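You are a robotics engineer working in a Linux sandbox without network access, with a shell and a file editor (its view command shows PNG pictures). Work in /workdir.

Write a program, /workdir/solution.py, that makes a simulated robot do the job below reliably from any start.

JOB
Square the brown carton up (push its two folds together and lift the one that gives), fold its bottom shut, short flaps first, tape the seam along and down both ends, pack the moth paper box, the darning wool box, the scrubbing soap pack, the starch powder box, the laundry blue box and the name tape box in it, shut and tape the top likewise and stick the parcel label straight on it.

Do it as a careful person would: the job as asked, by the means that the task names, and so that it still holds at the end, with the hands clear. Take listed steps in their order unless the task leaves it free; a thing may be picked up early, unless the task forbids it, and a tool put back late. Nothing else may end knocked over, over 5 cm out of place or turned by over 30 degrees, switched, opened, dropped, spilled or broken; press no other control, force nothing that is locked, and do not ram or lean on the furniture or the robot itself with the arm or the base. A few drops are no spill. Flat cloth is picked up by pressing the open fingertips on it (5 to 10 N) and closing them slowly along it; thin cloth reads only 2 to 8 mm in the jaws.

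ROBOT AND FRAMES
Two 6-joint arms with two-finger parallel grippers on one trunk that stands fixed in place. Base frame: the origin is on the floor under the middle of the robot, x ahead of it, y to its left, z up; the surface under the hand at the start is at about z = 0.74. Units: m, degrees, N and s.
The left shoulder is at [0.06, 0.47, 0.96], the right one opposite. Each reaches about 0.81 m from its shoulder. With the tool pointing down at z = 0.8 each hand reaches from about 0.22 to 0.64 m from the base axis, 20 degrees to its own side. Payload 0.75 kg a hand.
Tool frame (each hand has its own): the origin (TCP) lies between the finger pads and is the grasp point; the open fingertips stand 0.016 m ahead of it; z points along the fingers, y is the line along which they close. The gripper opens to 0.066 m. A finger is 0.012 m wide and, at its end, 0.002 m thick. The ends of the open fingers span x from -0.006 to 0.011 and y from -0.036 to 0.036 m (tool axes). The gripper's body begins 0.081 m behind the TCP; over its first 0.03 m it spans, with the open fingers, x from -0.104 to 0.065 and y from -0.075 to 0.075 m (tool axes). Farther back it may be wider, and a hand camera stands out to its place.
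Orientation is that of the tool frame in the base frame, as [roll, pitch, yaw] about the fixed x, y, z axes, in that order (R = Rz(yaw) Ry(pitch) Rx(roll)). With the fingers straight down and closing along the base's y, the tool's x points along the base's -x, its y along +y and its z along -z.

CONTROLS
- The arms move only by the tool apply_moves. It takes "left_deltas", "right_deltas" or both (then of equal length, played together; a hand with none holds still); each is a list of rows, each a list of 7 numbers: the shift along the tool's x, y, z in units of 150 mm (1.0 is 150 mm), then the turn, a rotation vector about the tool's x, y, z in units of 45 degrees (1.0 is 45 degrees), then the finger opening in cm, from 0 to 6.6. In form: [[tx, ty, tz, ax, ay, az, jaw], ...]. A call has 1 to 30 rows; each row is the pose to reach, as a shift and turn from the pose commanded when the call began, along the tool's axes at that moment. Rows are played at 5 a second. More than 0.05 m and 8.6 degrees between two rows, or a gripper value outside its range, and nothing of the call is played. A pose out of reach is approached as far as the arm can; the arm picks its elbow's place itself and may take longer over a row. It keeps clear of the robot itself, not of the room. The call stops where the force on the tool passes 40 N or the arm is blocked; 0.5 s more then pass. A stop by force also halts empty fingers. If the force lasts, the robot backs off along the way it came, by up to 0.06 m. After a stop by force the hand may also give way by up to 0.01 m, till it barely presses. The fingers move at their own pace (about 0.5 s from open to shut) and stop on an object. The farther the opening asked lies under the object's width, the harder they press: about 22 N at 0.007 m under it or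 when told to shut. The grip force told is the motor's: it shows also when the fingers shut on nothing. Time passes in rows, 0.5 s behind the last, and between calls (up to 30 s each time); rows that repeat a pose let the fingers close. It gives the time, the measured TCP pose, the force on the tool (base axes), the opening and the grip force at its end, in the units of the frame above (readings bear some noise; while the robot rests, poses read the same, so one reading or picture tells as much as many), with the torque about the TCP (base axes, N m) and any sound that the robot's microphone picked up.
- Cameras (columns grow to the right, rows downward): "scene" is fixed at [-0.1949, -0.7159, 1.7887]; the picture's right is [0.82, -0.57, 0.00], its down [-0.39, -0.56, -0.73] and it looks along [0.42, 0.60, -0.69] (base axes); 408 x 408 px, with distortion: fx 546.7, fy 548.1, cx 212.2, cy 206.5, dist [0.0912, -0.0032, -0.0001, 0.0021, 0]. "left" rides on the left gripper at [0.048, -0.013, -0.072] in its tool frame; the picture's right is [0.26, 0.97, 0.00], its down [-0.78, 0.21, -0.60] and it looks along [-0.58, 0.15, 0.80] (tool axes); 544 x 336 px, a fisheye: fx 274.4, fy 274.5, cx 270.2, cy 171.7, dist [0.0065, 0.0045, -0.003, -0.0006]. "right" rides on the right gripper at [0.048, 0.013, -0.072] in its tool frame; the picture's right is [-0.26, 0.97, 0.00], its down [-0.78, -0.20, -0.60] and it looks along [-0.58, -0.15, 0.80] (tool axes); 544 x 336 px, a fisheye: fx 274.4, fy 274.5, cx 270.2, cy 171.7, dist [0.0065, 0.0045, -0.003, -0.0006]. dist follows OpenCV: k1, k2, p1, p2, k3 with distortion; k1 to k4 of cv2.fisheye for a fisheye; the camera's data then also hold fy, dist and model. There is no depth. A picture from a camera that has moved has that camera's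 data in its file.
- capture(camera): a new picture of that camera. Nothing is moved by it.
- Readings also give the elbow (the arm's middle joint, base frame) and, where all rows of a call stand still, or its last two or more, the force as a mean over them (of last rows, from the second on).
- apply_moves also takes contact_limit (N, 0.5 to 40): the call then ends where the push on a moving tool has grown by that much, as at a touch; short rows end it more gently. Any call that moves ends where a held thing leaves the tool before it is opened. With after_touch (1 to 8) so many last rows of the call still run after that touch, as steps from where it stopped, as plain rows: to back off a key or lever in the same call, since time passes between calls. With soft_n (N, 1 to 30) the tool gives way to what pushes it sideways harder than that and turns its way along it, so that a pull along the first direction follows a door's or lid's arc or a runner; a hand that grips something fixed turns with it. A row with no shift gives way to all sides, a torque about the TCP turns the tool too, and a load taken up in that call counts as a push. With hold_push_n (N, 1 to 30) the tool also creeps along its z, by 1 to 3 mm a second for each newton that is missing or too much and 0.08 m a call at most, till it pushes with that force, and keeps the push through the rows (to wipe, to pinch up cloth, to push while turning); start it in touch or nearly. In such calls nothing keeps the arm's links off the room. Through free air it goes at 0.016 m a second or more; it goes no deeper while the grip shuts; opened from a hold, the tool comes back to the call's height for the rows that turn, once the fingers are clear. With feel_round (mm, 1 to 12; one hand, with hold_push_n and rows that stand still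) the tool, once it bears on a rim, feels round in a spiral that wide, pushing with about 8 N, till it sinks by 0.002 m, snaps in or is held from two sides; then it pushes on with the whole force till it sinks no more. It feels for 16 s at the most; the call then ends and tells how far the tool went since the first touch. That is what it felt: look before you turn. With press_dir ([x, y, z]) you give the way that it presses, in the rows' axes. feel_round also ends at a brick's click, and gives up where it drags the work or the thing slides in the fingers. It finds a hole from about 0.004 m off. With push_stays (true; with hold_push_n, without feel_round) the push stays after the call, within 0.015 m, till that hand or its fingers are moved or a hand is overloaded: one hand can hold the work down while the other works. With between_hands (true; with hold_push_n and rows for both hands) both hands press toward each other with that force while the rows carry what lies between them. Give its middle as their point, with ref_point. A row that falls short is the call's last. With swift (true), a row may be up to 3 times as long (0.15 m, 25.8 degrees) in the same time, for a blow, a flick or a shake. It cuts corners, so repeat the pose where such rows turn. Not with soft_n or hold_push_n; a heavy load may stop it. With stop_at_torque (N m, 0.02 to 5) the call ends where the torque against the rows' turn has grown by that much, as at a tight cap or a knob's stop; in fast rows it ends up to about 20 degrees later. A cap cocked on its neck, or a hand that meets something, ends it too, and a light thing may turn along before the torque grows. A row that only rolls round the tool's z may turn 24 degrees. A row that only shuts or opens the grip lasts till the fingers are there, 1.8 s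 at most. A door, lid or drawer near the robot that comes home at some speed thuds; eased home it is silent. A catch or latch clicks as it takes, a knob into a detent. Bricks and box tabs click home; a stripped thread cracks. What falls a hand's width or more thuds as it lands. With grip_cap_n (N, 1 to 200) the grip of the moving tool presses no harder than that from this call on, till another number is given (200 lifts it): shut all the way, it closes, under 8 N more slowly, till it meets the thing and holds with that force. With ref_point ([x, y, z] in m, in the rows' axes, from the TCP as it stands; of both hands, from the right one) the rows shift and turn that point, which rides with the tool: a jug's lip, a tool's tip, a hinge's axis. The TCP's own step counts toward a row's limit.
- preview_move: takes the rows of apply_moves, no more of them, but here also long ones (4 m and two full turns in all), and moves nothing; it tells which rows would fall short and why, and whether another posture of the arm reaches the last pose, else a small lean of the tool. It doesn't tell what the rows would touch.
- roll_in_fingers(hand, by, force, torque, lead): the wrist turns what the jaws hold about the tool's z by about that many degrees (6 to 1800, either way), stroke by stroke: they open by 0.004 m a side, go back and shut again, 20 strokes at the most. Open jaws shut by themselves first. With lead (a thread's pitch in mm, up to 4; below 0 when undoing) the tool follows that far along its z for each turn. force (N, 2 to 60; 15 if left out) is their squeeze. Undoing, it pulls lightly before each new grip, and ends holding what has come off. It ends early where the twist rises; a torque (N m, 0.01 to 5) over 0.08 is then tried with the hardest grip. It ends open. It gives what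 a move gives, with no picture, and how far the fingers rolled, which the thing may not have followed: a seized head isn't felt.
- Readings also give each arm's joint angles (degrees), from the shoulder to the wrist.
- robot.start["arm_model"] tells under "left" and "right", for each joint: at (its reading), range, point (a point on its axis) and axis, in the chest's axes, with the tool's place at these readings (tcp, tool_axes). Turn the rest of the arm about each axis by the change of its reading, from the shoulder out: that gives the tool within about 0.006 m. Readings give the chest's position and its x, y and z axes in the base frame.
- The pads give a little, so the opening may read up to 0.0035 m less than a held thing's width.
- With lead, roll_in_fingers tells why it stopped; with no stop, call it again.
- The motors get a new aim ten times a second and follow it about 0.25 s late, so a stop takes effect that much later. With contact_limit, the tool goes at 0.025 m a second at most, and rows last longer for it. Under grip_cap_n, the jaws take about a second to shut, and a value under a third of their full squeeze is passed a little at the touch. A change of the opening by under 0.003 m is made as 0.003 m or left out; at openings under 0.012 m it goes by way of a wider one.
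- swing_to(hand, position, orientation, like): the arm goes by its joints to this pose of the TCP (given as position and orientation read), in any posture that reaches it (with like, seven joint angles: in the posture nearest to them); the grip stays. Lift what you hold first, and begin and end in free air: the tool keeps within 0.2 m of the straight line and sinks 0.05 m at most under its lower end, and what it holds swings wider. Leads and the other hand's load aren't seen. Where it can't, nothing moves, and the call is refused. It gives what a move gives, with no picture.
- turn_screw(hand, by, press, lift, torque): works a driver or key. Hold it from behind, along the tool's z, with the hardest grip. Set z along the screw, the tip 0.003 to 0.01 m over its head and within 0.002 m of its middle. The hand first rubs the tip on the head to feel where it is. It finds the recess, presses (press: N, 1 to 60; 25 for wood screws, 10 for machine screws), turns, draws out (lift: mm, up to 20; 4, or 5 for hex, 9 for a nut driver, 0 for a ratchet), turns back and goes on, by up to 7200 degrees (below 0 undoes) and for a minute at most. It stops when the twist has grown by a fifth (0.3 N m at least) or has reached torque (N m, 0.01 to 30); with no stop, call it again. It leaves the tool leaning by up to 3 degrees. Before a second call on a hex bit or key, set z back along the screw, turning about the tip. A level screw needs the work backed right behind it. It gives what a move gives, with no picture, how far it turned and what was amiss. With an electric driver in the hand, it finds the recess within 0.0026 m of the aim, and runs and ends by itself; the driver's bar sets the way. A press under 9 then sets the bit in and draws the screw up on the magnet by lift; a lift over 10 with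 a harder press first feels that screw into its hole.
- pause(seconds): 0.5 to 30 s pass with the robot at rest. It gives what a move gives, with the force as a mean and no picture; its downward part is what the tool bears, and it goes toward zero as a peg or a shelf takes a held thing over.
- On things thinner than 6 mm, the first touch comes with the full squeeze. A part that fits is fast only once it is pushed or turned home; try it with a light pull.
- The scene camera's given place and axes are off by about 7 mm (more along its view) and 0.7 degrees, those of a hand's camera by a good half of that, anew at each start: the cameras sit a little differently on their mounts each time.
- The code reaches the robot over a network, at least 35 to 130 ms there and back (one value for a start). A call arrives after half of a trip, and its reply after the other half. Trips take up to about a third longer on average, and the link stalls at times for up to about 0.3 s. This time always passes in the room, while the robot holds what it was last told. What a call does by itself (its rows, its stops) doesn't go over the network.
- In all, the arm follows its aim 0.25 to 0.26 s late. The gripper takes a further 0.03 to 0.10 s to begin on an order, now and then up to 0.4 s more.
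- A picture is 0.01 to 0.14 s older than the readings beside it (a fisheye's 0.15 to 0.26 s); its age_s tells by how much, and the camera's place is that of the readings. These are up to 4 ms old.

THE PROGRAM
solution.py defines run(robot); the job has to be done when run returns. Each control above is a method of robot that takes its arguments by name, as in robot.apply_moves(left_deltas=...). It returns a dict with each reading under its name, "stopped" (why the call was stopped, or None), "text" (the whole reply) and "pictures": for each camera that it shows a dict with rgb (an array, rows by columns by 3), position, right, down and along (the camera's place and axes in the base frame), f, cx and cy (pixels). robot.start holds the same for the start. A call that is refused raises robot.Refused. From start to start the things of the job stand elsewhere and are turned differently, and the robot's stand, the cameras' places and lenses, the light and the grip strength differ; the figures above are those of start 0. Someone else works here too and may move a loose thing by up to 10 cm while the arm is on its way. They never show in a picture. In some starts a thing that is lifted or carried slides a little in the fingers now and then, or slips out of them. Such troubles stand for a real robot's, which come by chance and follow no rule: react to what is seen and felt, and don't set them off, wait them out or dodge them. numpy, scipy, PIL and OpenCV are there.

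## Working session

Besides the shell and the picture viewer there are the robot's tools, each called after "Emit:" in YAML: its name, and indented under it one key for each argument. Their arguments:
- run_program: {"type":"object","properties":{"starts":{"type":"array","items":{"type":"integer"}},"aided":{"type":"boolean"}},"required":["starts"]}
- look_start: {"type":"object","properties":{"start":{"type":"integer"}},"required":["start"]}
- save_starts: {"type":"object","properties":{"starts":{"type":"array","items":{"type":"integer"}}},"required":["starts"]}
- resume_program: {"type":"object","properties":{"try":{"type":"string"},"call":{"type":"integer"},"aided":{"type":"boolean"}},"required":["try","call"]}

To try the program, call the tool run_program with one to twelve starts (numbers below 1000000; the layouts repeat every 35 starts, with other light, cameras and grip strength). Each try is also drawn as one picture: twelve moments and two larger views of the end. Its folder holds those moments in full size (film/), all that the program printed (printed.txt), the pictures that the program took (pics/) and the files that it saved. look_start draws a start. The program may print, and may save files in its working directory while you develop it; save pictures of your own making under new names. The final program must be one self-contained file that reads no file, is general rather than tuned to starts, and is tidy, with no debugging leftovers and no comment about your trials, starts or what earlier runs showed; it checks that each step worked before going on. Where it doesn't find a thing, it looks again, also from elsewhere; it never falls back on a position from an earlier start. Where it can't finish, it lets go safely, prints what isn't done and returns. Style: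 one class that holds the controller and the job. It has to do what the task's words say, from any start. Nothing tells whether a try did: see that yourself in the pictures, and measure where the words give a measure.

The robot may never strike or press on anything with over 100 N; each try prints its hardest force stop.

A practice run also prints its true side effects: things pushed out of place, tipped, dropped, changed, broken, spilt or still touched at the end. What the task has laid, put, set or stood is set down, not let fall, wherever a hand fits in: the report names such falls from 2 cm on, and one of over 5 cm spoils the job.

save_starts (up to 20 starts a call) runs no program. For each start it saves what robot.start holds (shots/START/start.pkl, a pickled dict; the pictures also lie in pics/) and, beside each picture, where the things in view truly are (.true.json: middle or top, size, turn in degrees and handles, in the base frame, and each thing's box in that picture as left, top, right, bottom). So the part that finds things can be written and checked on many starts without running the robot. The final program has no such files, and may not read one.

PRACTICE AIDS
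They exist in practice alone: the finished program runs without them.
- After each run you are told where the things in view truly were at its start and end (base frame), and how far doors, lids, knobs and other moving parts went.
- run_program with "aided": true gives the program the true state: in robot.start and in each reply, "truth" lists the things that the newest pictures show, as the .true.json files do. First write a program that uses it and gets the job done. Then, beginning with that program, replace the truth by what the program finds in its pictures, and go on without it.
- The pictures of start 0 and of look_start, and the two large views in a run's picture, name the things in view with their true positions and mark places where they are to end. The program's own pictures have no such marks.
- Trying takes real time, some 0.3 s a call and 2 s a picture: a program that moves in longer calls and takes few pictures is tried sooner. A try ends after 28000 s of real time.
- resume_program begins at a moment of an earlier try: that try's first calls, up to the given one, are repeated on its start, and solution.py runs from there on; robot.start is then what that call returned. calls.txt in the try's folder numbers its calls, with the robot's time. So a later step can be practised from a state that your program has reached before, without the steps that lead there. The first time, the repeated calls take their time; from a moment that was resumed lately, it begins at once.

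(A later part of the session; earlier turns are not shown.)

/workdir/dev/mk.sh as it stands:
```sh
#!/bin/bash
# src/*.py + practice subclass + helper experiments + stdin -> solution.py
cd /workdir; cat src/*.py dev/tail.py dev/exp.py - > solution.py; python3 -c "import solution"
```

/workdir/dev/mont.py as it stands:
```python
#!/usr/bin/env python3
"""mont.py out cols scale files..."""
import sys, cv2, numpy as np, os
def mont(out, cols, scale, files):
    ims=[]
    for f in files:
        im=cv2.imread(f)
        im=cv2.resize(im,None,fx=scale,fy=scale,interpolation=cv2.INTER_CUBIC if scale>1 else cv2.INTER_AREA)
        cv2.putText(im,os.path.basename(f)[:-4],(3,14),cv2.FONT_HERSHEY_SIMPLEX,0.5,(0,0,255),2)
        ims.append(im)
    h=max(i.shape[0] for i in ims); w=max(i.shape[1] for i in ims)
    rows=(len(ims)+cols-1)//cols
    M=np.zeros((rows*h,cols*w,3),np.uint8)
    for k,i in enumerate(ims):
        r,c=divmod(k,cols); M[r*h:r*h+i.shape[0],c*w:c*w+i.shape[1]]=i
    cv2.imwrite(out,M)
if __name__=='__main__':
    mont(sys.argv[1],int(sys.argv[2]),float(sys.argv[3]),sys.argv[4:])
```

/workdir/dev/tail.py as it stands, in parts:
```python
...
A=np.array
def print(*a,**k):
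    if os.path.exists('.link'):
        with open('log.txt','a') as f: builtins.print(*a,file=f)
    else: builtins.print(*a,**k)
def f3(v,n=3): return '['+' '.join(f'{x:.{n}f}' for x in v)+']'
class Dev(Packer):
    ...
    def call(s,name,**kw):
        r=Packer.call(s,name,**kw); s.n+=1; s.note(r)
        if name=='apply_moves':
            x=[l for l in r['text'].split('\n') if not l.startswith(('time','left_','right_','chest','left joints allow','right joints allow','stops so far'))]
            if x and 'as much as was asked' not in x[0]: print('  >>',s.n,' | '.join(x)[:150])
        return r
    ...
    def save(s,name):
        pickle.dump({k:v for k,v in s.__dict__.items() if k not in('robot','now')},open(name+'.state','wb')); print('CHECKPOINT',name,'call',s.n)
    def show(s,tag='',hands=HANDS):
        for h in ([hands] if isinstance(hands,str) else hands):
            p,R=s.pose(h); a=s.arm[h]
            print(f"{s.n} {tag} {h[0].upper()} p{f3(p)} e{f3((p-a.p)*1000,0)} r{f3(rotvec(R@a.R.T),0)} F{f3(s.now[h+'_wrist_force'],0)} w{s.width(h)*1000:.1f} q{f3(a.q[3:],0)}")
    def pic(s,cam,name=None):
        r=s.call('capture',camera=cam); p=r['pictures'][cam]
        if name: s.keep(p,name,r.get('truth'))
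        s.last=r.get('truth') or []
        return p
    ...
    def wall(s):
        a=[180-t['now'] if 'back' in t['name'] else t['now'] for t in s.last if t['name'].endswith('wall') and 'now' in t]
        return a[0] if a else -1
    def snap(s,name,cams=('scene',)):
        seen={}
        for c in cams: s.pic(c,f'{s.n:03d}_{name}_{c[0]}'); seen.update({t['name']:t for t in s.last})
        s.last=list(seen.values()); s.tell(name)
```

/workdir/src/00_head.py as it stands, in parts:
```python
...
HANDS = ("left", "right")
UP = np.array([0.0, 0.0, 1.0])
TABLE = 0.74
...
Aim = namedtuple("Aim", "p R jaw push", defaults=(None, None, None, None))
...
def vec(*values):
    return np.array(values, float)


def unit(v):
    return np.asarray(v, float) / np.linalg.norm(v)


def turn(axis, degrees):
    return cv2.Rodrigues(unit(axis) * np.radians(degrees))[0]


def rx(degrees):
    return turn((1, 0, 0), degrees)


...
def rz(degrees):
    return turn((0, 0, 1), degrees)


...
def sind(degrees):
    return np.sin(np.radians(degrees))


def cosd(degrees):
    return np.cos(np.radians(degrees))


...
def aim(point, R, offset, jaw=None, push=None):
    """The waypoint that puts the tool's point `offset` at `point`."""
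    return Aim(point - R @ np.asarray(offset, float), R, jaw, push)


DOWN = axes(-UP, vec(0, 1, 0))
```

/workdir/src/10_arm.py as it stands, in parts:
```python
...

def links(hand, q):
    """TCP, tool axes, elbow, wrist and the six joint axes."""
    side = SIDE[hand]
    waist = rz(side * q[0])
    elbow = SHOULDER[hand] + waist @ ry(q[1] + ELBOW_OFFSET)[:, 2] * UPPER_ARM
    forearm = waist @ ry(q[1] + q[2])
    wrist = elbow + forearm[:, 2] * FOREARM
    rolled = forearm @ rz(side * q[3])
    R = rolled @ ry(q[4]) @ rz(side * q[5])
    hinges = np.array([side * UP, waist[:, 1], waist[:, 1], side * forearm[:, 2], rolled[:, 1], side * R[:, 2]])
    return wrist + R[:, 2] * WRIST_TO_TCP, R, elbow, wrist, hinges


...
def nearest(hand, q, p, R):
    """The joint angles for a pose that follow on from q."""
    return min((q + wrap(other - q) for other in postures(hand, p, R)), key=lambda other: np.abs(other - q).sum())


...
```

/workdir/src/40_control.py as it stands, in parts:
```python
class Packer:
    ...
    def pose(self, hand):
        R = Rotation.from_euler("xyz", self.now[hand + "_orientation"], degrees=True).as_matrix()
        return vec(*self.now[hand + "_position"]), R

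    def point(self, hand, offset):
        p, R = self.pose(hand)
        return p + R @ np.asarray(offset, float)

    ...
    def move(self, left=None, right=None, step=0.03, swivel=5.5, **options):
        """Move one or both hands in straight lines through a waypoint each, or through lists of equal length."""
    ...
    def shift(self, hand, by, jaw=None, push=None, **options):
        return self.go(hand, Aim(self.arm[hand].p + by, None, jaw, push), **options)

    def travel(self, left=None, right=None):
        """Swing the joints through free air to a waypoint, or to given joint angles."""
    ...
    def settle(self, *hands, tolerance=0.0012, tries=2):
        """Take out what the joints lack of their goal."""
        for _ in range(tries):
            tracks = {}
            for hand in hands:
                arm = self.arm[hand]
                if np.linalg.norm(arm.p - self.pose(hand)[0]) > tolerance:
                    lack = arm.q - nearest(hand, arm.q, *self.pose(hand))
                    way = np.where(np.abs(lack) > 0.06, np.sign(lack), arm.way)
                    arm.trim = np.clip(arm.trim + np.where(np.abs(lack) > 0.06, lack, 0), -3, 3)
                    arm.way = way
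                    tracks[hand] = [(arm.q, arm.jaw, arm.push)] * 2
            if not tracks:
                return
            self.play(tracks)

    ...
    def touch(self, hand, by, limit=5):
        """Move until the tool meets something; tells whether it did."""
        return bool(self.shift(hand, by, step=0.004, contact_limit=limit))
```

View /workdir/tmp/m.png

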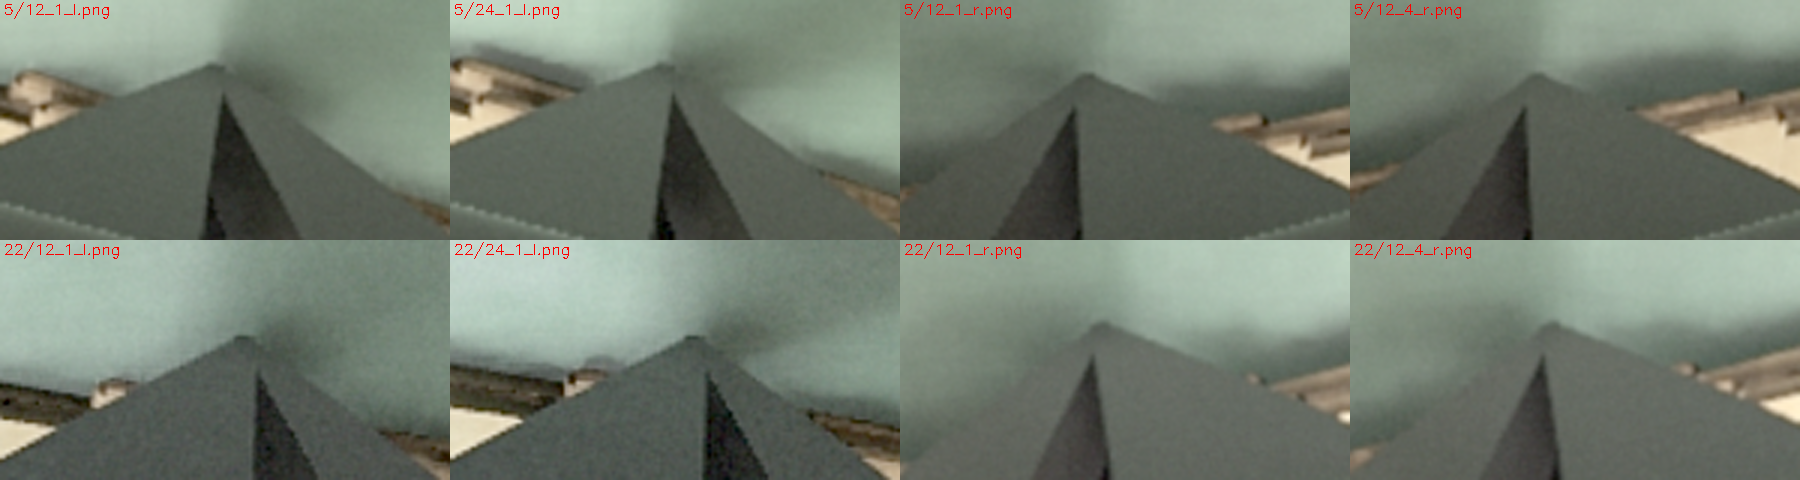

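```bash
cd /workdir; python3 - <<'E'
p='src/40_control.py'; t=open(p).read()
a=t.index("                    lack = arm.q - nearest"); b=t.index("                    tracks[hand] = [(arm.q")
t=t[:a]+"""                    lack = arm.q - nearest(hand, arm.q, *self.pose(hand))
                    lack[np.abs(lack) < 0.08] = 0
                    arm.way = np.clip(arm.way + SLACK * np.sign(lack), -1, 1)
                    arm.trim = np.clip(arm.trim + 0.8 * lack, -3, 3)
"""+t[b:]
open(p,'w').write(t)
p='src/10_arm.py'; t=open(p).read()
t=t.replace("\n\n\ndef links","\nSLACK = vec(1.5, 1.8, 1.45, 0.4, 0.2, 0.5)  # share of the friction that a small reversal has to overcome\n\n\ndef links")
open(p,'w').write(t)
E
cat > dev/exp.py <<'E'
def flat_truth(d):
    t=d.T['brown carton']; Y=rz(t['yaw']+90); s,e=-Y[:,1],Y[:,0]; c=A(t['centre'],float); c[2]=TABLE
    return c,s,e,Y
CORNER=(-0.003,0,0.016); TIP=(0.0025,0,0.016); ZERO=np.zeros(3)
def opening(d,zone=-0.03,h=0.002,F=22,shift=0.08,lt=18,rt=22):
    c,s,e,Y=flat_truth(d); RL=Y@rx(-lt)@rz(-90)@DOWN; RR=Y@rx(rt)@rz(90)@DOWN
    L=c-0.12*s+zone*e; R=c+0.29*s+zone*e
    d.travel(aim(L-0.008*s+0.12*UP,RL,CORNER,0),aim(R+0.01*s+0.12*UP,RR,CORNER,0))
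    d.move(aim(L-0.008*s+0.025*UP,RL,CORNER),aim(R+0.01*s+0.025*UP,RR,CORNER)); d.settle(*HANDS); d.show('settled')
    d.touch('left',-0.04*UP); d.touch('right',-0.04*UP); z0=d.point('right',CORNER)[2]; tl=d.point('left',CORNER)
    d.move(Aim(push=-3*UP),Aim(d.arm['right'].p+0.008*UP)); R[2]=z0+h
    d.go('right',[aim(R+0.01*s,RR,CORNER),aim(R+0.005*s,RR,CORNER)],step=0.004); d.settle('right')
    d.go('right',aim(R-0.012*s,RR,CORNER,None,-3*s),step=0.004); tr=d.point('right',CORNER); print('h',round(tr[2]-z0,4)); tr[2]=R[2]
    d.move(Aim(push=s*F*0.6-3*UP),aim(tr,RR,CORNER,None,-s*F)); gap=lambda:np.linalg.norm(d.point('left',CORNER)-d.point('right',CORNER)); g0=gap()
    tr=tr-0.005*s
    rad=lambda t:s*cosd(t)+UP*sind(t)
    arc=lambda t:tr+0.17*(rad(t)-rad(2))
    def go(t,f,lt,lz,sh,rt,tag):
        Rl=turn(e,-lt)@RL; Rr=turn(e,rt)@RR; o=s*shift*sh; u=unit(arc(t)-tl)
        d.move(aim(tl+UP*lz+o,Rl,CORNER,None,u*f*0.85),aim(arc(t)+o,Rr,CORNER,None,-u*f),step=0.008,swivel=3); d.pic('scene')
        print(f'  {tag} t{t} lt{lt} rt{rt} wall {d.wall():.1f} dgap {(gap()-g0)*1000:.1f}',f3(d.now['right_wrist_force'],0))
    go(14,F,0,0.004,0,0,'lift')
    for lt_,rt_ in ((-10,-10),(8,-10),(8,8),(-10,8),(0,0)):
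        if d.wall()>6: break
        go(14,F,lt_,0.006,0,rt_,'rock')
    for a in [(24,12,0,0.006,0,0),(35,7,0,0.008,0,0),(55,4,8,0.012,0.5,8),(75,3,18,0.015,1,16),(97,2,28,0.015,1,23)]: go(*a,'arc')
    d.show('held'); d.geo=(c,s,e,Y,d.point('right',CORNER),zone); d.save('b')
def overbend(d,top=154,press=6):
    c,s,e,Y,C,zone=d.geo; rad=lambda t:s*cosd(t)+UP*sind(t)
    d.go('left',[Aim(d.arm['left'].p-0.03*s+0.02*UP,push=ZERO),Aim(d.arm['left'].p-0.07*s+0.2*UP)]); d.snap('lone'); t0=d.wall()
    RT=Y@rx(-35)@DOWN; P=C-0.055*s-zone*e; P[2]=TABLE+0.177
    d.go('left',[aim(P-0.1*s+0.06*UP,RT,TIP),aim(P+0.02*UP,RT,TIP)]); d.touch('left',-0.05*UP); P=d.point('left',TIP); print('top',f3(P))
    d.go('left',Aim(push=-press*UP)); d.shift('right',0.04*s+0.03*UP,push=ZERO); d.snap('top'); t0=d.wall()
    d.shift('right',0.08*s+0.08*UP)
    arc=lambda t:P+0.17*(rad(t)-rad(t0))
    for T in ([105,115,125],[135,145,top]):
        d.go('left',[aim(arc(t),RT,TIP,None,-UP*(press if t<130 else 3)) for t in T],step=0.01); d.snap('o%d'%T[-1]); d.show('','left')
    d.go('left',[aim(arc(t),RT,TIP,None,-UP*1) for t in range(top-8,99,-8)],step=0.015); d.shift('left',0.06*UP,push=ZERO); d.snap('rest'); d.save('c')
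E
dev/mk.sh <<'E'
def run(robot):
    d=Dev(robot); d.travel(right=Aim(vec(0.25,-0.3,1.0),DOWN)); d.pic('scene')
    opening(d)
    if d.wall()>60: overbend(d)
E
cat > dev/logs.sh <<'E'
#!/bin/bash
# logs of the newest run number (all starts); N = lines
cd /workdir; n=$(ls runs | sort | tail -1 | cut -d_ -f1); for R in runs/${n}_*; do echo "== $R"; cut -c1-${W:-170} $R/log.txt | tail -${N:-60}; grep -A12 Traceback $R/printed.txt | tail -8; done
E
chmod +x dev/logs.sh
```

```text
(no output)
```

Emit:
run_program:
  starts: [5,22]
  aided: true

```text
start 5: the program ran to its end; ended at 58 s after 41 calls; force stops 0; side effects: none; picture: runs/030_start5/film.png
truly, at the start (base frame, m): brown carton middle [0.403, 0.074, 0.742], turned -79.0 degrees; moth paper box middle [0.477, 0.498, 0.752], turned 127.0 degrees; brown carton inside top [0.359, 0.066, 0.828], turned -79.0 degrees; darning wool box middle [0.687, 0.393, 0.755], turned 31.0 degrees; scrubbing soap pack middle [0.443, 0.347, 0.757], turned 75.0 degrees; starch powder box middle [0.604, 0.106, 0.759], turned -163.0 degrees; laundry blue box middle [0.366, 0.48, 0.755], turned -98.0 degrees; name tape box middle [0.585, 0.244, 0.753], turned 147.0 degrees; parcel label middle [0.446, -0.499, 0.815], turned -71.0 degrees; brown carton front bottom flap middle [0.311, 0.057, 0.742], turned to 0.0 degrees (shut 90.0, open 0.0); brown carton left bottom flap middle [0.308, 0.092, 0.749], turned to 0.0 degrees (shut 90.0, open 0.0); brown carton back bottom flap middle [0.342, -0.11, 0.752], turned to 0.0 degrees (shut 90.0, open 0.0); brown carton left wall middle [0.396, 0.109, 0.749], turned to 2.0 degrees (shut 90.0, open 0.0); brown carton back wall middle [0.434, -0.093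, 0.752], turned to 178.0 degrees (shut 90.0, open 0.0); brown carton left top flap middle [0.485, 0.125, 0.749], turned to 0.0 degrees (shut 90.0, open 0.0); brown carton front top flap middle [0.495, 0.092, 0.742], turned to 0.0 degrees (shut 90.0, open 0.0)
truly, at the end (base frame, m): brown carton middle [0.419, 0.009, 0.742], turned -80.0 degrees; moth paper box middle [0.477, 0.498, 0.752], turned 127.0 degrees; brown carton inside top [0.375, 0.001, 0.828], turned -80.0 degrees; darning wool box middle [0.687, 0.393, 0.755], turned 31.0 degrees; scrubbing soap pack middle [0.443, 0.347, 0.757], turned 75.0 degrees; starch powder box middle [0.604, 0.106, 0.759], turned -163.0 degrees; laundry blue box middle [0.366, 0.48, 0.755], turned -98.0 degrees; name tape box middle [0.585, 0.244, 0.753], turned 147.0 degrees; parcel label middle [0.446, -0.499, 0.815], turned -71.0 degrees; brown carton back wall middle [0.421, -0.002, 0.915], turned to 93.7 degrees (shut 90.0, open 0.0); brown carton back top flap middle [0.513, 0.014, 0.915], turned to 0.0 degrees (shut 90.0, open 0.0); brown carton back bottom flap middle [0.328, -0.018, 0.915], turned to 0.0 degrees (shut 90.0, open 0.0); brown carton right wall middle [0.44, -0.117, 0.828], turned to 86.3 degrees (shut 90.0, open 0.0); brown carton left wall middle [0.399, 0.123, 0.829], turned to 86.3 degrees (shut 90.0, open 0.0); brown carton right top flap middle [0.529, -0.102, 0.828], turned to -0.0 degrees (shut 90.0, open 0.0); brown carton right bottom flap middle [0.352, -0.132, 0.828], turned to -0.0 degrees (shut 90.0, open 0.0)
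truly, parts that move: brown carton front bottom flap turns from 90 (shut) to 0 (open) degrees: 0 at the start, 0 to 0 on the way, -0 at the end; brown carton left bottom flap turns from 90 (shut) to 0 (open) degrees: 0 at the start, 0 to 0 on the way, -0 at the end; brown carton back bottom flap turns from 90 (shut) to 0 (open) degrees: 0 at the start, 0 to 0 on the way, 0 at the end; brown carton left wall turns from 90 (shut) to 0 (open) degrees: 2 at the start, 2 to 135 on the way, 86.3 at the end; brown carton back wall turns from 90 (shut) to 0 (open) degrees: 178 at the start, 45 to 178 on the way, 93.7 at the end; brown carton left top flap turns from 90 (shut) to 0 (open) degrees: 0 at the start, 0 to 0 on the way, -0 at the end; brown carton front top flap turns from 90 (shut) to 0 (open) degrees: 0 at the start, 0 to 0 on the way, -0 at the end; brown carton back top flap turns from 90 (shut) to 0 (open) degrees: 0 at the start, 0 to 0 on the way, 0 at the end

start 22: the program ran to its end; ended at 53 s after 40 calls; force stops 0; side effects: none; picture: runs/030_start22/film.png
truly, at the start (base frame, m): brown carton middle [0.393, 0.11, 0.742], turned -84.0 degrees; moth paper box middle [0.629, 0.399, 0.752], turned -114.0 degrees; brown carton inside top [0.349, 0.106, 0.828], turned -84.0 degrees; darning wool box middle [0.343, 0.349, 0.755], turned 153.0 degrees; scrubbing soap pack middle [0.455, 0.317, 0.757], turned 58.0 degrees; starch powder box middle [0.459, 0.475, 0.759], turned -84.0 degrees; laundry blue box middle [0.596, 0.5, 0.755], turned -176.0 degrees; name tape box middle [0.641, 0.158, 0.753], turned -128.0 degrees; parcel label middle [0.501, -0.456, 0.815], turned -89.0 degrees; brown carton back bottom flap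 middle [0.318, -0.068, 0.752], turned to 0.0 degrees (shut 90.0, open 0.0); brown carton front bottom flap middle [0.3, 0.101, 0.742], turned to 0.0 degrees (shut 90.0, open 0.0); brown carton left bottom flap middle [0.3, 0.136, 0.749], turned to 0.0 degrees (shut 90.0, open 0.0); brown carton back wall middle [0.411, -0.059, 0.752], turned to 178.0 degrees (shut 90.0, open 0.0); brown carton left wall middle [0.39, 0.145, 0.749], turned to 2.0 degrees (shut 90.0, open 0.0); brown carton back top flap middle [0.504, -0.049, 0.752], turned to 0.0 degrees (shut 90.0, open 0.0); brown carton front top flap middle [0.487, 0.12, 0.742], turned to 0.0 degrees (shut 90.0, open 0.0)
truly, at the end (base frame, m): brown carton middle [0.406, 0.042, 0.742], turned -84.0 degrees; moth paper box middle [0.629, 0.399, 0.752], turned -114.0 degrees; darning wool box middle [0.343, 0.349, 0.755], turned 153.0 degrees; scrubbing soap pack middle [0.455, 0.317, 0.757], turned 58.0 degrees; starch powder box middle [0.459, 0.475, 0.759], turned -84.0 degrees; laundry blue box middle [0.596, 0.5, 0.755], turned -176.0 degrees; name tape box middle [0.641, 0.158, 0.753], turned -128.0 degrees; parcel label middle [0.501, -0.456, 0.815], turned -89.0 degrees; brown carton back wall middle [0.407, 0.023, 0.914], turned to 96.2 degrees (shut 90.0, open 0.0); brown carton back top flap middle [0.501, 0.033, 0.914], turned to 0.1 degrees (shut 90.0, open 0.0); brown carton back bottom flap middle [0.314, 0.014, 0.914], turned to 0.2 degrees (shut 90.0, open 0.0); brown carton right wall middle [0.419, -0.089, 0.828], turned to 83.8 degrees (shut 90.0, open 0.0); brown carton right top flap middle [0.508, -0.08, 0.828], turned to 0.0 degrees (shut 90.0, open 0.0); brown carton left wall middle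 [0.394, 0.154, 0.828], turned to 83.8 degrees (shut 90.0, open 0.0); brown carton right bottom flap middle [0.329, -0.098, 0.828], turned to -0.0 degrees (shut 90.0, open 0.0); brown carton left top flap middle [0.484, 0.163, 0.828], turned to -0.0 degrees (shut 90.0, open 0.0)
truly, parts that move: brown carton back bottom flap turns from 90 (shut) to 0 (open) degrees: 0 at the start, 0 to 0.2 on the way, 0.2 at the end; brown carton front bottom flap turns from 90 (shut) to 0 (open) degrees: 0 at the start, 0 to 1.1 on the way, 1.1 at the end; brown carton left bottom flap turns from 90 (shut) to 0 (open) degrees: 0 at the start, 0 to 0 on the way, -0 at the end; brown carton back wall turns from 90 (shut) to 0 (open) degrees: 178 at the start, 45 to 178 on the way, 96.2 at the end; brown carton left wall turns from 90 (shut) to 0 (open) degrees: 2 at the start, 2 to 135 on the way, 83.8 at the end; brown carton back top flap turns from 90 (shut) to 0 (open) degrees: 0 at the start, 0 to 0.1 on the way, 0.1 at the end; brown carton front top flap turns from 90 (shut) to 0 (open) degrees: 0 at the start, 0 to 0 on the way, 0 at the end; brown carton left top flap turns from 90 (shut) to 0 (open) degrees: 0 at the start, 0 to 0 on the way, -0 at the end
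```

```bash
cd /workdir; dev/logs.sh; dev/mont.py tmp/m.png 5 0.8 runs/030_start{5,22}/[0-9]*_s.png
```

```text
== runs/030_start22
5 settled L p[0.349 0.241 0.779] e[-0 -1 -1] r[-0 0 -0] F[-2 1 0] w0.0 q[34 27 -83]
5 settled R p[0.396 -0.201 0.778] e[0 -0 -1] r[-0 0 -0] F[-2 -1 1] w0.0 q[35 37 -94]
h 0.003
  lift t14 lt0 rt0 wall 13.1 dgap -3.4 [2 -20 1]
  arc t24 lt0 rt0 wall 23.8 dgap -9.0 [1 -11 0]
  arc t35 lt0 rt0 wall 35.0 dgap -18.3 [1 -8 0]
  arc t55 lt8 rt8 wall 56.8 dgap -45.1 [2 -3 4]
  arc t75 lt18 rt16 wall 79.6 dgap -84.6 [2 -3 6]
  arc t97 lt28 rt23 wall 99.7 dgap -123.3 [-4 -14 10]
25 held L p[0.365 0.178 0.767] e[7 12 -2] r[0 1 2] F[-0 13 -1] w0.0 q[101 37 -148]
25 held R p[0.398 -0.082 0.930] e[13 -12 9] r[1 -1 -1] F[-4 -14 10] w0.0 q[55 47 -93]
CHECKPOINT b call 25
   T lone C[0.407 0.044 0.742] yaw-84.0 tilt1 babo=0 bawa=81 in[0.362 0.039 0.829] y-84 lebo=-0 lewa=99 ribo=-0 rito=0 riwa=99
top [0.419 -0.010 0.918]
   T top C[0.406 0.045 0.742] yaw-84.0 tilt0 babo=0 bato=0 bawa=81 in[0.362 0.041 0.828] y-84 lewa=99 ribo=-0 rito=0 riwa=99
   T o125 C[0.406 0.043 0.742] yaw-84.0 tilt0 babo=0 bato=0 bawa=54 in[0.362 0.039 0.828] y-84 lewa=126 ribo=-0 rito=0 riwa=126
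35  L p[0.412 0.072 0.900] e[-1 3 -2] r[1 0 -0] F[2 0 4] w0.0 q[37 42 22]
   T o154 C[0.406 0.044 0.742] yaw-84.0 tilt0 babo=0 bato=0 bawa=45 in[0.361 0.039 0.828] y-84 lewa=135 ribo=-0 rito=0 riwa=135
37  L p[0.410 0.096 0.882] e[3 -29 44] r[-4 -3 -0] F[2 -8 35] w0.0 q[51 34 1]
   T rest C[0.406 0.042 0.742] yaw-84.0 tilt0 babo=0 bato=0 bawa=96 in[0.361 0.037 0.828] y-84 leto=-0 lewa=84 ribo=-0 rito=0
CHECKPOINT c call 40
== runs/030_start5
  !! 0 right REACH
6 settled L p[0.350 0.201 0.781] e[2 -1 2] r[0 -0 -0] F[-0 -0 -2] w0.0 q[29 25 -68]
6 settled R p[0.433 -0.235 0.778] e[0 0 -0] r[-0 -0 -0] F[-3 -2 1] w0.0 q[32 44 -102]
h 0.0032
  lift t14 lt0 rt0 wall 13.4 dgap -2.5 [4 -20 1]
  arc t24 lt0 rt0 wall 23.6 dgap -7.6 [2 -12 0]
  arc t35 lt0 rt0 wall 35.6 dgap -16.8 [1 -7 0]
  arc t55 lt8 rt8 wall 58.0 dgap -47.1 [4 -3 3]
  arc t75 lt18 rt16 wall 79.3 dgap -87.5 [4 -1 4]
  arc t97 lt28 rt23 wall 98.9 dgap -130.2 [-4 -10 7]
26 held L p[0.367 0.135 0.762] e[3 8 -2] r[0 0 1] F[-1 7 1] w0.0 q[111 32 -147]
26 held R p[0.416 -0.112 0.924] e[7 -7 6] r[0 -1 -1] F[-4 -10 7] w0.0 q[53 56 -100]
CHECKPOINT b call 26
   T lone C[0.417 0.011 0.742] yaw-80.0 tilt0 babo=0 bawa=82 in[0.373 0.003 0.829] y-80 lebo=-0 lewa=98 ribo=-0 rito=-0 riwa=98
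top [0.432 -0.041 0.906]
   T top C[0.417 0.011 0.742] yaw-80.0 tilt0 babo=0 bato=0 bawa=81 in[0.373 0.003 0.828] y-80 lewa=99 ribo=-0 rito=-0 riwa=99
   T o125 C[0.417 0.011 0.742] yaw-80.0 tilt0 babo=0 bato=0 bawa=54 in[0.373 0.003 0.828] y-80 lewa=126 ribo=-0 rito=-0 riwa=126
36  L p[0.418 0.043 0.889] e[-1 5 -1] r[1 0 -0] F[1 -1 5] w0.0 q[33 38 32]
   T o154 C[0.416 0.014 0.742] yaw-80.0 tilt0 babo=0 bato=0 bawa=45 in[0.372 0.007 0.828] y-80 leto=-0 lewa=135 rito=-0 riwa=135
38  L p[0.410 0.066 0.871] e[1 -26 46] r[-4 -3 -1] F[-4 -2 38] w0.0 q[50 29 9]
   T rest C[0.419 0.009 0.742] yaw-80.0 tilt0 babo=0 bato=0 bawa=93 in[0.375 0.001 0.828] y-80 lewa=87 ribo=-0 rito=-0 riwa=87
CHECKPOINT c call 41
```

View /workdir/tmp/m.png

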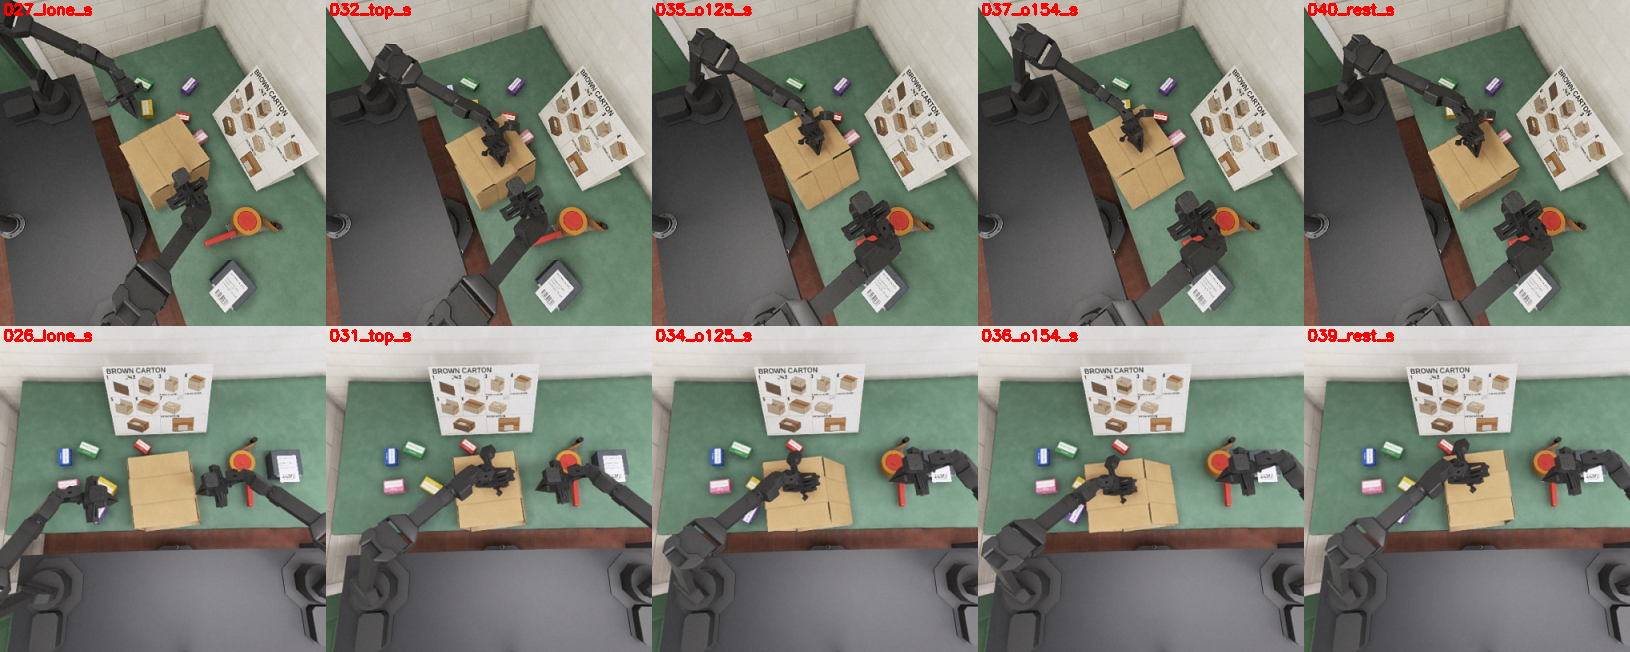

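```bash
cd /workdir
cat >> dev/exp.py <<'E'
def box_truth(d):
    """centre and axes (s left->right, e bottom->top, n front->back) from whichever walls are in view"""
    T={t['name'][13:]:t for t in d.last if t['name'].startswith('brown carton')}
    for k in T: 
        if 'centre' in T[k] and k.endswith('wall') or k=='': print('     ',k,T[k].get('centre'),T[k].get('axis'),T[k].get('pivot'),T[k].get('yaw'),T[k].get('tilt'))
def tumble(d,c,s,c2,F=8,tilt=30,phi=(-45,45),yaw=0,jaws=(0,6.6),lift=0.915,drop=0.012):
    """hold the carton (centre c) between its short walls and turn its near side up"""
    far=np.cross(UP,s); left=-s; half=0.1235; P={}
    def pose(h,a,centre,gap,f,y=0):
        w=s*(1 if h=='left' else -1); o=far*sind(a)+UP*cosd(a); z=cosd(tilt)*w-sind(tilt)*o; x=-(cosd(tilt)*o+sind(tilt)*w)
        Y=rz(y); R=Y@np.column_stack([x,np.cross(z,x),z]); w=Y@w
        return aim(centre-w*(half+gap),R,CORNER,jaws[HANDS.index(h)],w*f)
    both=lambda *a:[pose(h,*a) for h in HANDS]
    d.travel(*both(phi[0],c+0.13*UP,0.05,0)); d.move(*both(phi[0],c,0.025,0)); d.settle(*HANDS)
    d.move(*both(phi[0],c,0,0),step=0.008); d.move(*both(phi[0],c,0,F)); d.show('hold'); d.snap('hold')
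    hi=(c+c2)/2; hi[2]=lift; mid=c.copy(); mid[2]=max(c[2]+0.015,lift-0.02)
    seq=[both(phi[0],mid,0,F)]+[both(phi[0]+(phi[1]-phi[0])*t,np.r_[(c+(c2-c)*t)[:2],lift],0,F,yaw*t) for t in np.linspace(0.1,1,10)]
    d.move(*map(list,zip(*seq[:6])),step=0.015); d.snap('half'); d.move(*map(list,zip(*seq[6:])),step=0.015); d.show('turned'); d.snap('turned')
    d.move(*both(phi[1],c2+0.004*UP,0,F,yaw),step=0.008); d.move(*both(phi[1],c2-0.002*UP,0,F,yaw),step=0.004); d.show('down'); d.snap('down')
    d.move(*both(phi[1],c2,0,0,yaw)); d.move(*both(phi[1],c2,0.03,0,yaw),step=0.01); d.move(*both(phi[1],c2+0.1*UP,0.07,0,yaw)); d.snap('free'); box_truth(d)
E
dev/mk.sh <<'E'
def run(robot):
    d=Dev(robot,'030_start5/c'); d.pic('scene'); c,s,e,Y=flat_truth(d); rad=lambda t:s*cosd(t)+UP*sind(t)
    RT=Y@rx(-35)@DOWN; t0=d.wall(); P=c+0.06*s+0.17*rad(t0)+0.007*UP
    d.go('left',aim(P+0.02*UP,RT,TIP)); d.touch('left',-0.05*UP); P=d.point('left',TIP); d.go('left',Aim(push=-6*UP))
    arc=lambda t:P+0.17*(rad(t)-rad(t0))
    d.go('left',[aim(arc(t),RT,TIP,None,-UP*(6 if t<120 else 4)) for t in (95,105,115,125,136)],step=0.01); d.snap('o'); d.show('','left')
    d.call('pause',seconds=15)
    d.go('left',[aim(arc(t),RT,TIP,None,ZERO) for t in range(130,109,-5)],step=0.01); d.shift('left',0.03*UP+0.01*s,step=0.005); d.shift('left',0.05*UP-0.1*s); d.snap('rest'); d.call('pause',seconds=10); d.snap('rest')
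    c,s,e,Y=flat_truth(d); c=c+0.002*UP+0.085*rad(d.wall()); c2=c.copy(); c2[2]=TABLE+0.1365; c2-=0.03*e; d.save('c')
    tumble(d,c,s,c2); d.save('d')
E
```

```text
(no output)
```

Emit:
resume_program:
  try: "030_start5"
  call: 41
  aided: true

```text
start 5: the program ran to its end; ended at 126 s after 32 calls; force stops 0; side effects: none; picture: runs/031_start5/film.png
truly, at the start (base frame, m): brown carton middle [0.403, 0.074, 0.742], turned -79.0 degrees; moth paper box middle [0.477, 0.498, 0.752], turned 127.0 degrees; brown carton inside top [0.359, 0.066, 0.828], turned -79.0 degrees; darning wool box middle [0.687, 0.393, 0.755], turned 31.0 degrees; scrubbing soap pack middle [0.443, 0.347, 0.757], turned 75.0 degrees; starch powder box middle [0.604, 0.106, 0.759], turned -163.0 degrees; laundry blue box middle [0.366, 0.48, 0.755], turned -98.0 degrees; name tape box middle [0.585, 0.244, 0.753], turned 147.0 degrees; parcel label middle [0.446, -0.499, 0.815], turned -71.0 degrees; brown carton front bottom flap middle [0.311, 0.057, 0.742], turned to 0.0 degrees (shut 90.0, open 0.0); brown carton left bottom flap middle [0.308, 0.092, 0.749], turned to 0.0 degrees (shut 90.0, open 0.0); brown carton back bottom flap middle [0.342, -0.11, 0.752], turned to 0.0 degrees (shut 90.0, open 0.0); brown carton left wall middle [0.396, 0.109, 0.749], turned to 2.0 degrees (shut 90.0, open 0.0); brown carton back wall middle [0.434, -0.093, 0.752], turned to 178.0 degrees (shut 90.0, open 0.0); brown carton left top flap middle [0.485, 0.125, 0.749], turned to 0.0 degrees (shut 90.0, open 0.0); brown carton front top flap middle [0.495, 0.092, 0.742], turned to 0.0 degrees (shut 90.0, open 0.0)
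truly, at the end (base frame, m): brown carton middle [0.423, 0.01, 0.742], turned -83.0 degrees; moth paper box middle [0.477, 0.498, 0.752], turned 127.0 degrees; brown carton inside top [0.379, 0.004, 0.828], turned -83.0 degrees; darning wool box middle [0.687, 0.393, 0.755], turned 31.0 degrees; scrubbing soap pack middle [0.443, 0.347, 0.757], turned 75.0 degrees; starch powder box middle [0.604, 0.106, 0.759], turned -163.0 degrees; laundry blue box middle [0.366, 0.48, 0.755], turned -98.0 degrees; name tape box middle [0.585, 0.244, 0.753], turned 147.0 degrees; parcel label middle [0.446, -0.499, 0.815], turned -71.0 degrees; brown carton left wall middle [0.407, 0.138, 0.828], turned to 94.9 degrees (shut 90.0, open 0.0); brown carton right wall middle [0.438, -0.104, 0.829], turned to 94.9 degrees (shut 90.0, open 0.0); brown carton left bottom flap middle [0.318, 0.126, 0.828], turned to -0.0 degrees (shut 90.0, open 0.0); brown carton right bottom flap middle [0.349, -0.115, 0.828], turned to 0.0 degrees (shut 90.0, open 0.0); brown carton back wall middle [0.421, 0.024, 0.915], turned to 85.1 degrees (shut 90.0, open 0.0); brown carton right top flap middle [0.527, -0.093, 0.828], turned to 0.0 degrees (shut 90.0, open 0.0); brown carton back bottom flap middle [0.328, 0.012, 0.915], turned to 0.0 degrees (shut 90.0, open 0.0)
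truly, parts that move: brown carton front bottom flap turns from 90 (shut) to 0 (open) degrees: 0 at the start, 0 to 0.5 on the way, 0.5 at the end; brown carton left bottom flap turns from 90 (shut) to 0 (open) degrees: 0 at the start, 0 to 0 on the way, -0 at the end; brown carton back bottom flap turns from 90 (shut) to 0 (open) degrees: 0 at the start, 0 to 0 on the way, 0 at the end; brown carton left wall turns from 90 (shut) to 0 (open) degrees: 2 at the start, 2 to 135 on the way, 94.9 at the end; brown carton back wall turns from 90 (shut) to 0 (open) degrees: 178 at the start, 45 to 178 on the way, 85.1 at the end; brown carton left top flap turns from 90 (shut) to 0 (open) degrees: 0 at the start, 0 to 0 on the way, -0 at the end; brown carton front top flap turns from 90 (shut) to 0 (open) degrees: 0 at the start, 0 to 0 on the way, 0 at the end; brown carton back top flap turns from 90 (shut) to 0 (open) degrees: 0 at the start, 0 to 0 on the way, 0 at the end
```

```bash
cd /workdir; dev/logs.sh; dev/mont.py tmp/m.png 5 0.9 runs/031_start5/[0-9]*_{hold,half,turned,down,free}_s.png
```

```text
== runs/031_start5
   T o C[0.423 -0.004 0.742] yaw-80.0 tilt0 babo=0 bato=0 bawa=45 in[0.379 -0.011 0.829] y-80 lebo=-0 leto=-0 lewa=135 riwa=135
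47  L p[0.405 0.075 0.872] e[-2 -2 5] r[0 -0 -0] F[3 -4 4] w0.0 q[41 33 20]
   T rest C[0.424 -0.004 0.742] yaw-80.0 tilt0 babo=0 bato=0 bawa=86 in[0.380 -0.012 0.828] y-80 lebo=-0 leto=-0 lewa=94 riwa=94
   T rest C[0.424 -0.004 0.742] yaw-80.0 tilt0 babo=0 bato=0 bawa=86 in[0.380 -0.012 0.828] y-80 lebo=-0 leto=-0 lewa=94 riwa=94
CHECKPOINT c call 54
61 hold L p[0.390 0.133 0.831] e[-5 -5 0] r[-0 0 -1] F[-0 5 1] w0.0 q[-25 -53 -41]
61 hold R p[0.438 -0.127 0.830] e[-5 9 -1] r[-0 0 1] F[-1 -6 1] w66.1 q[-68 -55 -20]
   T hold C[0.423 0.004 0.742] yaw-81.0 tilt0 bawa=87 in[0.379 -0.003 0.828] y-81 lebo=-0 leto=-0 lewa=93 ribo=0 rito=0 riwa=93
   T half C[0.421 0.009 0.742] yaw-83.0 tilt0 babo=0 bawa=88 in[0.377 0.004 0.828] y-83 lebo=-0 lewa=92 ribo=0 rito=0 riwa=92
65 turned L p[0.364 0.124 0.921] e[-9 -10 2] r[-0 1 -1] F[-4 1 0] w0.0 q[-97 -67 96]
65 turned R p[0.412 -0.127 0.919] e[-9 13 0] r[-0 -0 1] F[-4 -2 0] w66.1 q[-114 -88 105]
   T turned C[0.421 0.009 0.742] yaw-83.0 tilt0 babo=0 bawa=88 in[0.377 0.004 0.828] y-83 lebo=-0 lewa=92 ribo=0 rito=0 riwa=92
68 down L p[0.366 0.115 0.917] e[-7 -19 39] r[-5 -1 -1] F[-8 3 30] w0.0 q[-94 -67 89]
68 down R p[0.416 -0.133 0.876] e[-6 7 -2] r[-0 1 0] F[-1 -4 1] w66.1 q[-113 -86 100]
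   T down C[0.423 0.010 0.742] yaw-83.0 tilt0 babo=0 bawa=91 in[0.379 0.004 0.828] y-83 lebo=-0 lewa=89 ribo=0 rito=0 riwa=89
   T free C[0.423 0.010 0.742] yaw-83.0 tilt0 babo=0 bawa=85 in[0.379 0.004 0.828] y-83 lebo=-0 lewa=95 ribo=0 rito=0 riwa=95
       [0.423, 0.01, 0.742] None None -83.0 0
      left wall [0.407, 0.138, 0.828] [-0.99, -0.13, 0.0] [0.406, 0.144, 0.913] None None
      right wall [0.438, -0.104, 0.829] [-0.99, -0.13, 0.0] [0.438, -0.11, 0.743] None None
      back wall [0.421, 0.025, 0.915] [-0.99, -0.13, 0.0] [0.436, -0.094, 0.913] None None
CHECKPOINT d call 73
```

View /workdir/tmp/m.png

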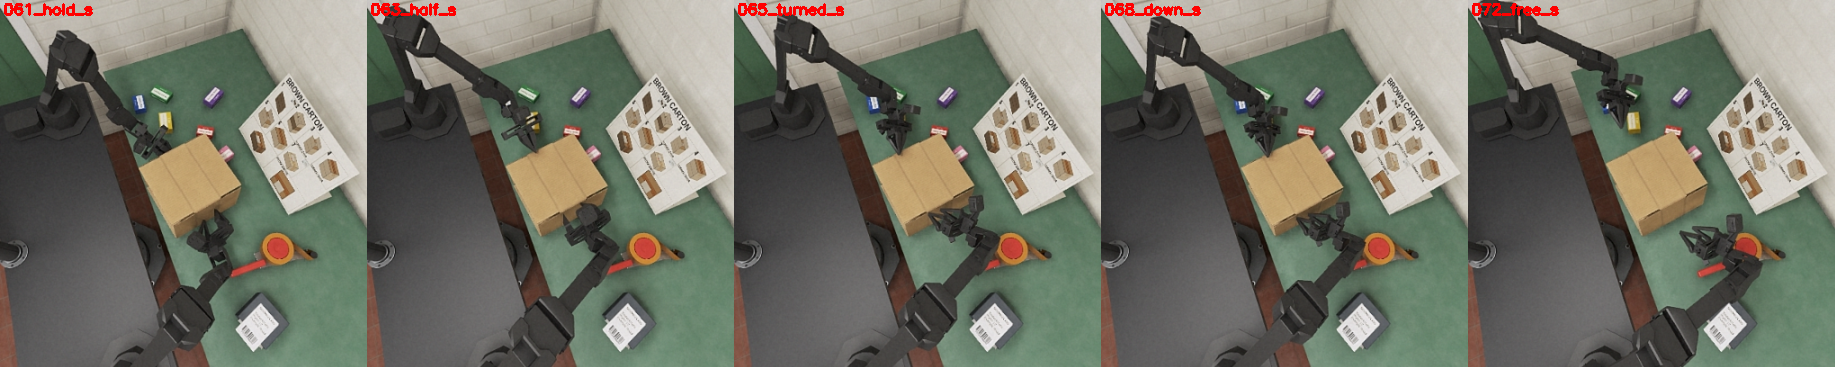

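```bash
cd /workdir
dev/mk.sh <<'E'
def run(robot):
    d=Dev(robot,'031_start5/c'); d.pic('scene'); c,s,e,Y=flat_truth(d); rad=lambda t:s*cosd(t)+UP*sind(t)
    c=c+0.002*UP+0.085*rad(d.wall()); c2=c.copy(); c2[2]=TABLE+0.1365; c2-=0.03*e
    tumble(d,c,s,c2,F=15); d.save('d')
E
```

```text
(no output)
```

Emit:
resume_program:
  try: "031_start5"
  call: 54
  aided: true

```text
start 5: the program ran to its end; ended at 127 s after 19 calls; force stops 0; side effects: none; picture: runs/032_start5/film.png
truly, at the start (base frame, m): brown carton middle [0.403, 0.074, 0.742], turned -79.0 degrees; moth paper box middle [0.477, 0.498, 0.752], turned 127.0 degrees; brown carton inside top [0.359, 0.066, 0.828], turned -79.0 degrees; darning wool box middle [0.687, 0.393, 0.755], turned 31.0 degrees; scrubbing soap pack middle [0.443, 0.347, 0.757], turned 75.0 degrees; starch powder box middle [0.604, 0.106, 0.759], turned -163.0 degrees; laundry blue box middle [0.366, 0.48, 0.755], turned -98.0 degrees; name tape box middle [0.585, 0.244, 0.753], turned 147.0 degrees; parcel label middle [0.446, -0.499, 0.815], turned -71.0 degrees; brown carton front bottom flap middle [0.311, 0.057, 0.742], turned to 0.0 degrees (shut 90.0, open 0.0); brown carton left bottom flap middle [0.308, 0.092, 0.749], turned to 0.0 degrees (shut 90.0, open 0.0); brown carton back bottom flap middle [0.342, -0.11, 0.752], turned to 0.0 degrees (shut 90.0, open 0.0); brown carton left wall middle [0.396, 0.109, 0.749], turned to 2.0 degrees (shut 90.0, open 0.0); brown carton back wall middle [0.434, -0.093, 0.752], turned to 178.0 degrees (shut 90.0, open 0.0); brown carton left top flap middle [0.485, 0.125, 0.749], turned to 0.0 degrees (shut 90.0, open 0.0); brown carton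 front top flap middle [0.495, 0.092, 0.742], turned to 0.0 degrees (shut 90.0, open 0.0)
truly, at the end (base frame, m): brown carton middle [0.405, 0.049, 0.742], turned -85.0 degrees; moth paper box middle [0.477, 0.498, 0.752], turned 127.0 degrees; darning wool box middle [0.687, 0.393, 0.755], turned 31.0 degrees; scrubbing soap pack middle [0.443, 0.347, 0.757], turned 75.0 degrees; starch powder box middle [0.604, 0.106, 0.759], turned -163.0 degrees; laundry blue box middle [0.366, 0.48, 0.755], turned -98.0 degrees; name tape box middle [0.585, 0.244, 0.753], turned 147.0 degrees; parcel label middle [0.446, -0.499, 0.815], turned -71.0 degrees; brown carton back wall middle [0.404, 0.063, 0.915], turned to 85.4 degrees (shut 90.0, open 0.0); brown carton left wall middle [0.394, 0.178, 0.828], turned to 94.6 degrees (shut 90.0, open 0.0); brown carton back bottom flap middle [0.31, 0.055, 0.915], turned to 0.1 degrees (shut 90.0, open 0.0); brown carton left bottom flap middle [0.305, 0.17, 0.828], turned to -0.0 degrees (shut 90.0, open 0.0); brown carton back top flap middle [0.497, 0.071, 0.915], turned to 0.1 degrees (shut 90.0, open 0.0); brown carton left top flap middle [0.484, 0.185, 0.828], turned to -0.0 degrees (shut 90.0, open 0.0); brown carton right wall middle [0.415, -0.065, 0.829], turned to 94.6 degrees (shut 90.0, open 0.0); brown carton right top flap middle [0.504, -0.058, 0.828], turned to 0.0 degrees (shut 90.0, open 0.0)
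truly, parts that move: brown carton front bottom flap turns from 90 (shut) to 0 (open) degrees: 0 at the start, 0 to 0.6 on the way, 0.6 at the end; brown carton left bottom flap turns from 90 (shut) to 0 (open) degrees: 0 at the start, 0 to 0 on the way, -0 at the end; brown carton back bottom flap turns from 90 (shut) to 0 (open) degrees: 0 at the start, 0 to 0.1 on the way, 0.1 at the end; brown carton left wall turns from 90 (shut) to 0 (open) degrees: 2 at the start, 2 to 135 on the way, 94.6 at the end; brown carton back wall turns from 90 (shut) to 0 (open) degrees: 178 at the start, 45 to 178 on the way, 85.4 at the end; brown carton left top flap turns from 90 (shut) to 0 (open) degrees: 0 at the start, 0 to 0 on the way, -0 at the end; brown carton front top flap turns from 90 (shut) to 0 (open) degrees: 0 at the start, 0 to 0 on the way, 0 at the end; brown carton back top flap turns from 90 (shut) to 0 (open) degrees: 0 at the start, 0 to 0.1 on the way, 0.1 at the end
```

```bash
cd /workdir; dev/logs.sh; dev/mont.py tmp/m.png 5 0.9 runs/032_start5/[0-9]*_{hold,half,turned,down,free}_s.png
```

```text
== runs/032_start5
61 hold L p[0.390 0.132 0.832] e[-5 -6 1] r[-0 0 -1] F[-3 12 1] w0.0 q[-25 -53 -41]
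61 hold R p[0.438 -0.127 0.829] e[-6 9 -1] r[-0 -0 1] F[0 -11 1] w66.1 q[-68 -55 -20]
   T hold babo=0 bato=0 bawa=88 lebo=-0 leto=-0 lewa=92 ribo=0 rito=0 riwa=92
   T half babo=0 bato=0 bawa=98 frbo=1 lebo=-0 leto=-0 lewa=82 ribo=0 rito=0 riwa=82
65 turned L p[0.361 0.117 0.925] e[-12 -17 6] r[-1 1 -2] F[-2 1 0] w0.0 q[-97 -67 96]
65 turned R p[0.406 -0.115 0.925] e[-16 25 6] r[1 0 2] F[-3 -1 -0] w66.1 q[-114 -88 105]
   T turned babo=0 bato=0 bawa=96 lebo=-0 leto=-0 lewa=84 ribo=0 rito=0 riwa=84
68 down L p[0.363 0.105 0.920] e[-10 -29 42] r[-5 -1 -2] F[-6 -2 28] w0.0 q[-94 -67 89]
68 down R p[0.405 -0.114 0.882] e[-17 25 4] r[1 0 2] F[0 -2 1] w66.1 q[-113 -86 100]
   T down babo=0 bato=0 bawa=100 lebo=-0 leto=-0 lewa=80 ribo=0 rito=0 riwa=80
   T free babo=0 bato=0 bawa=85 lebo=-0 leto=-0 lewa=95 ribo=0 rito=0 riwa=95
      back wall [0.404, 0.063, 0.915] [-1.0, -0.08, 0.0] [0.414, -0.056, 0.913] None None
      left wall [0.394, 0.178, 0.828] [-1.0, -0.08, 0.0] [0.394, 0.183, 0.913] None None
      right wall [0.415, -0.065, 0.829] [-1.0, -0.08, 0.0] [0.415, -0.07, 0.743] None None
CHECKPOINT d call 73
```

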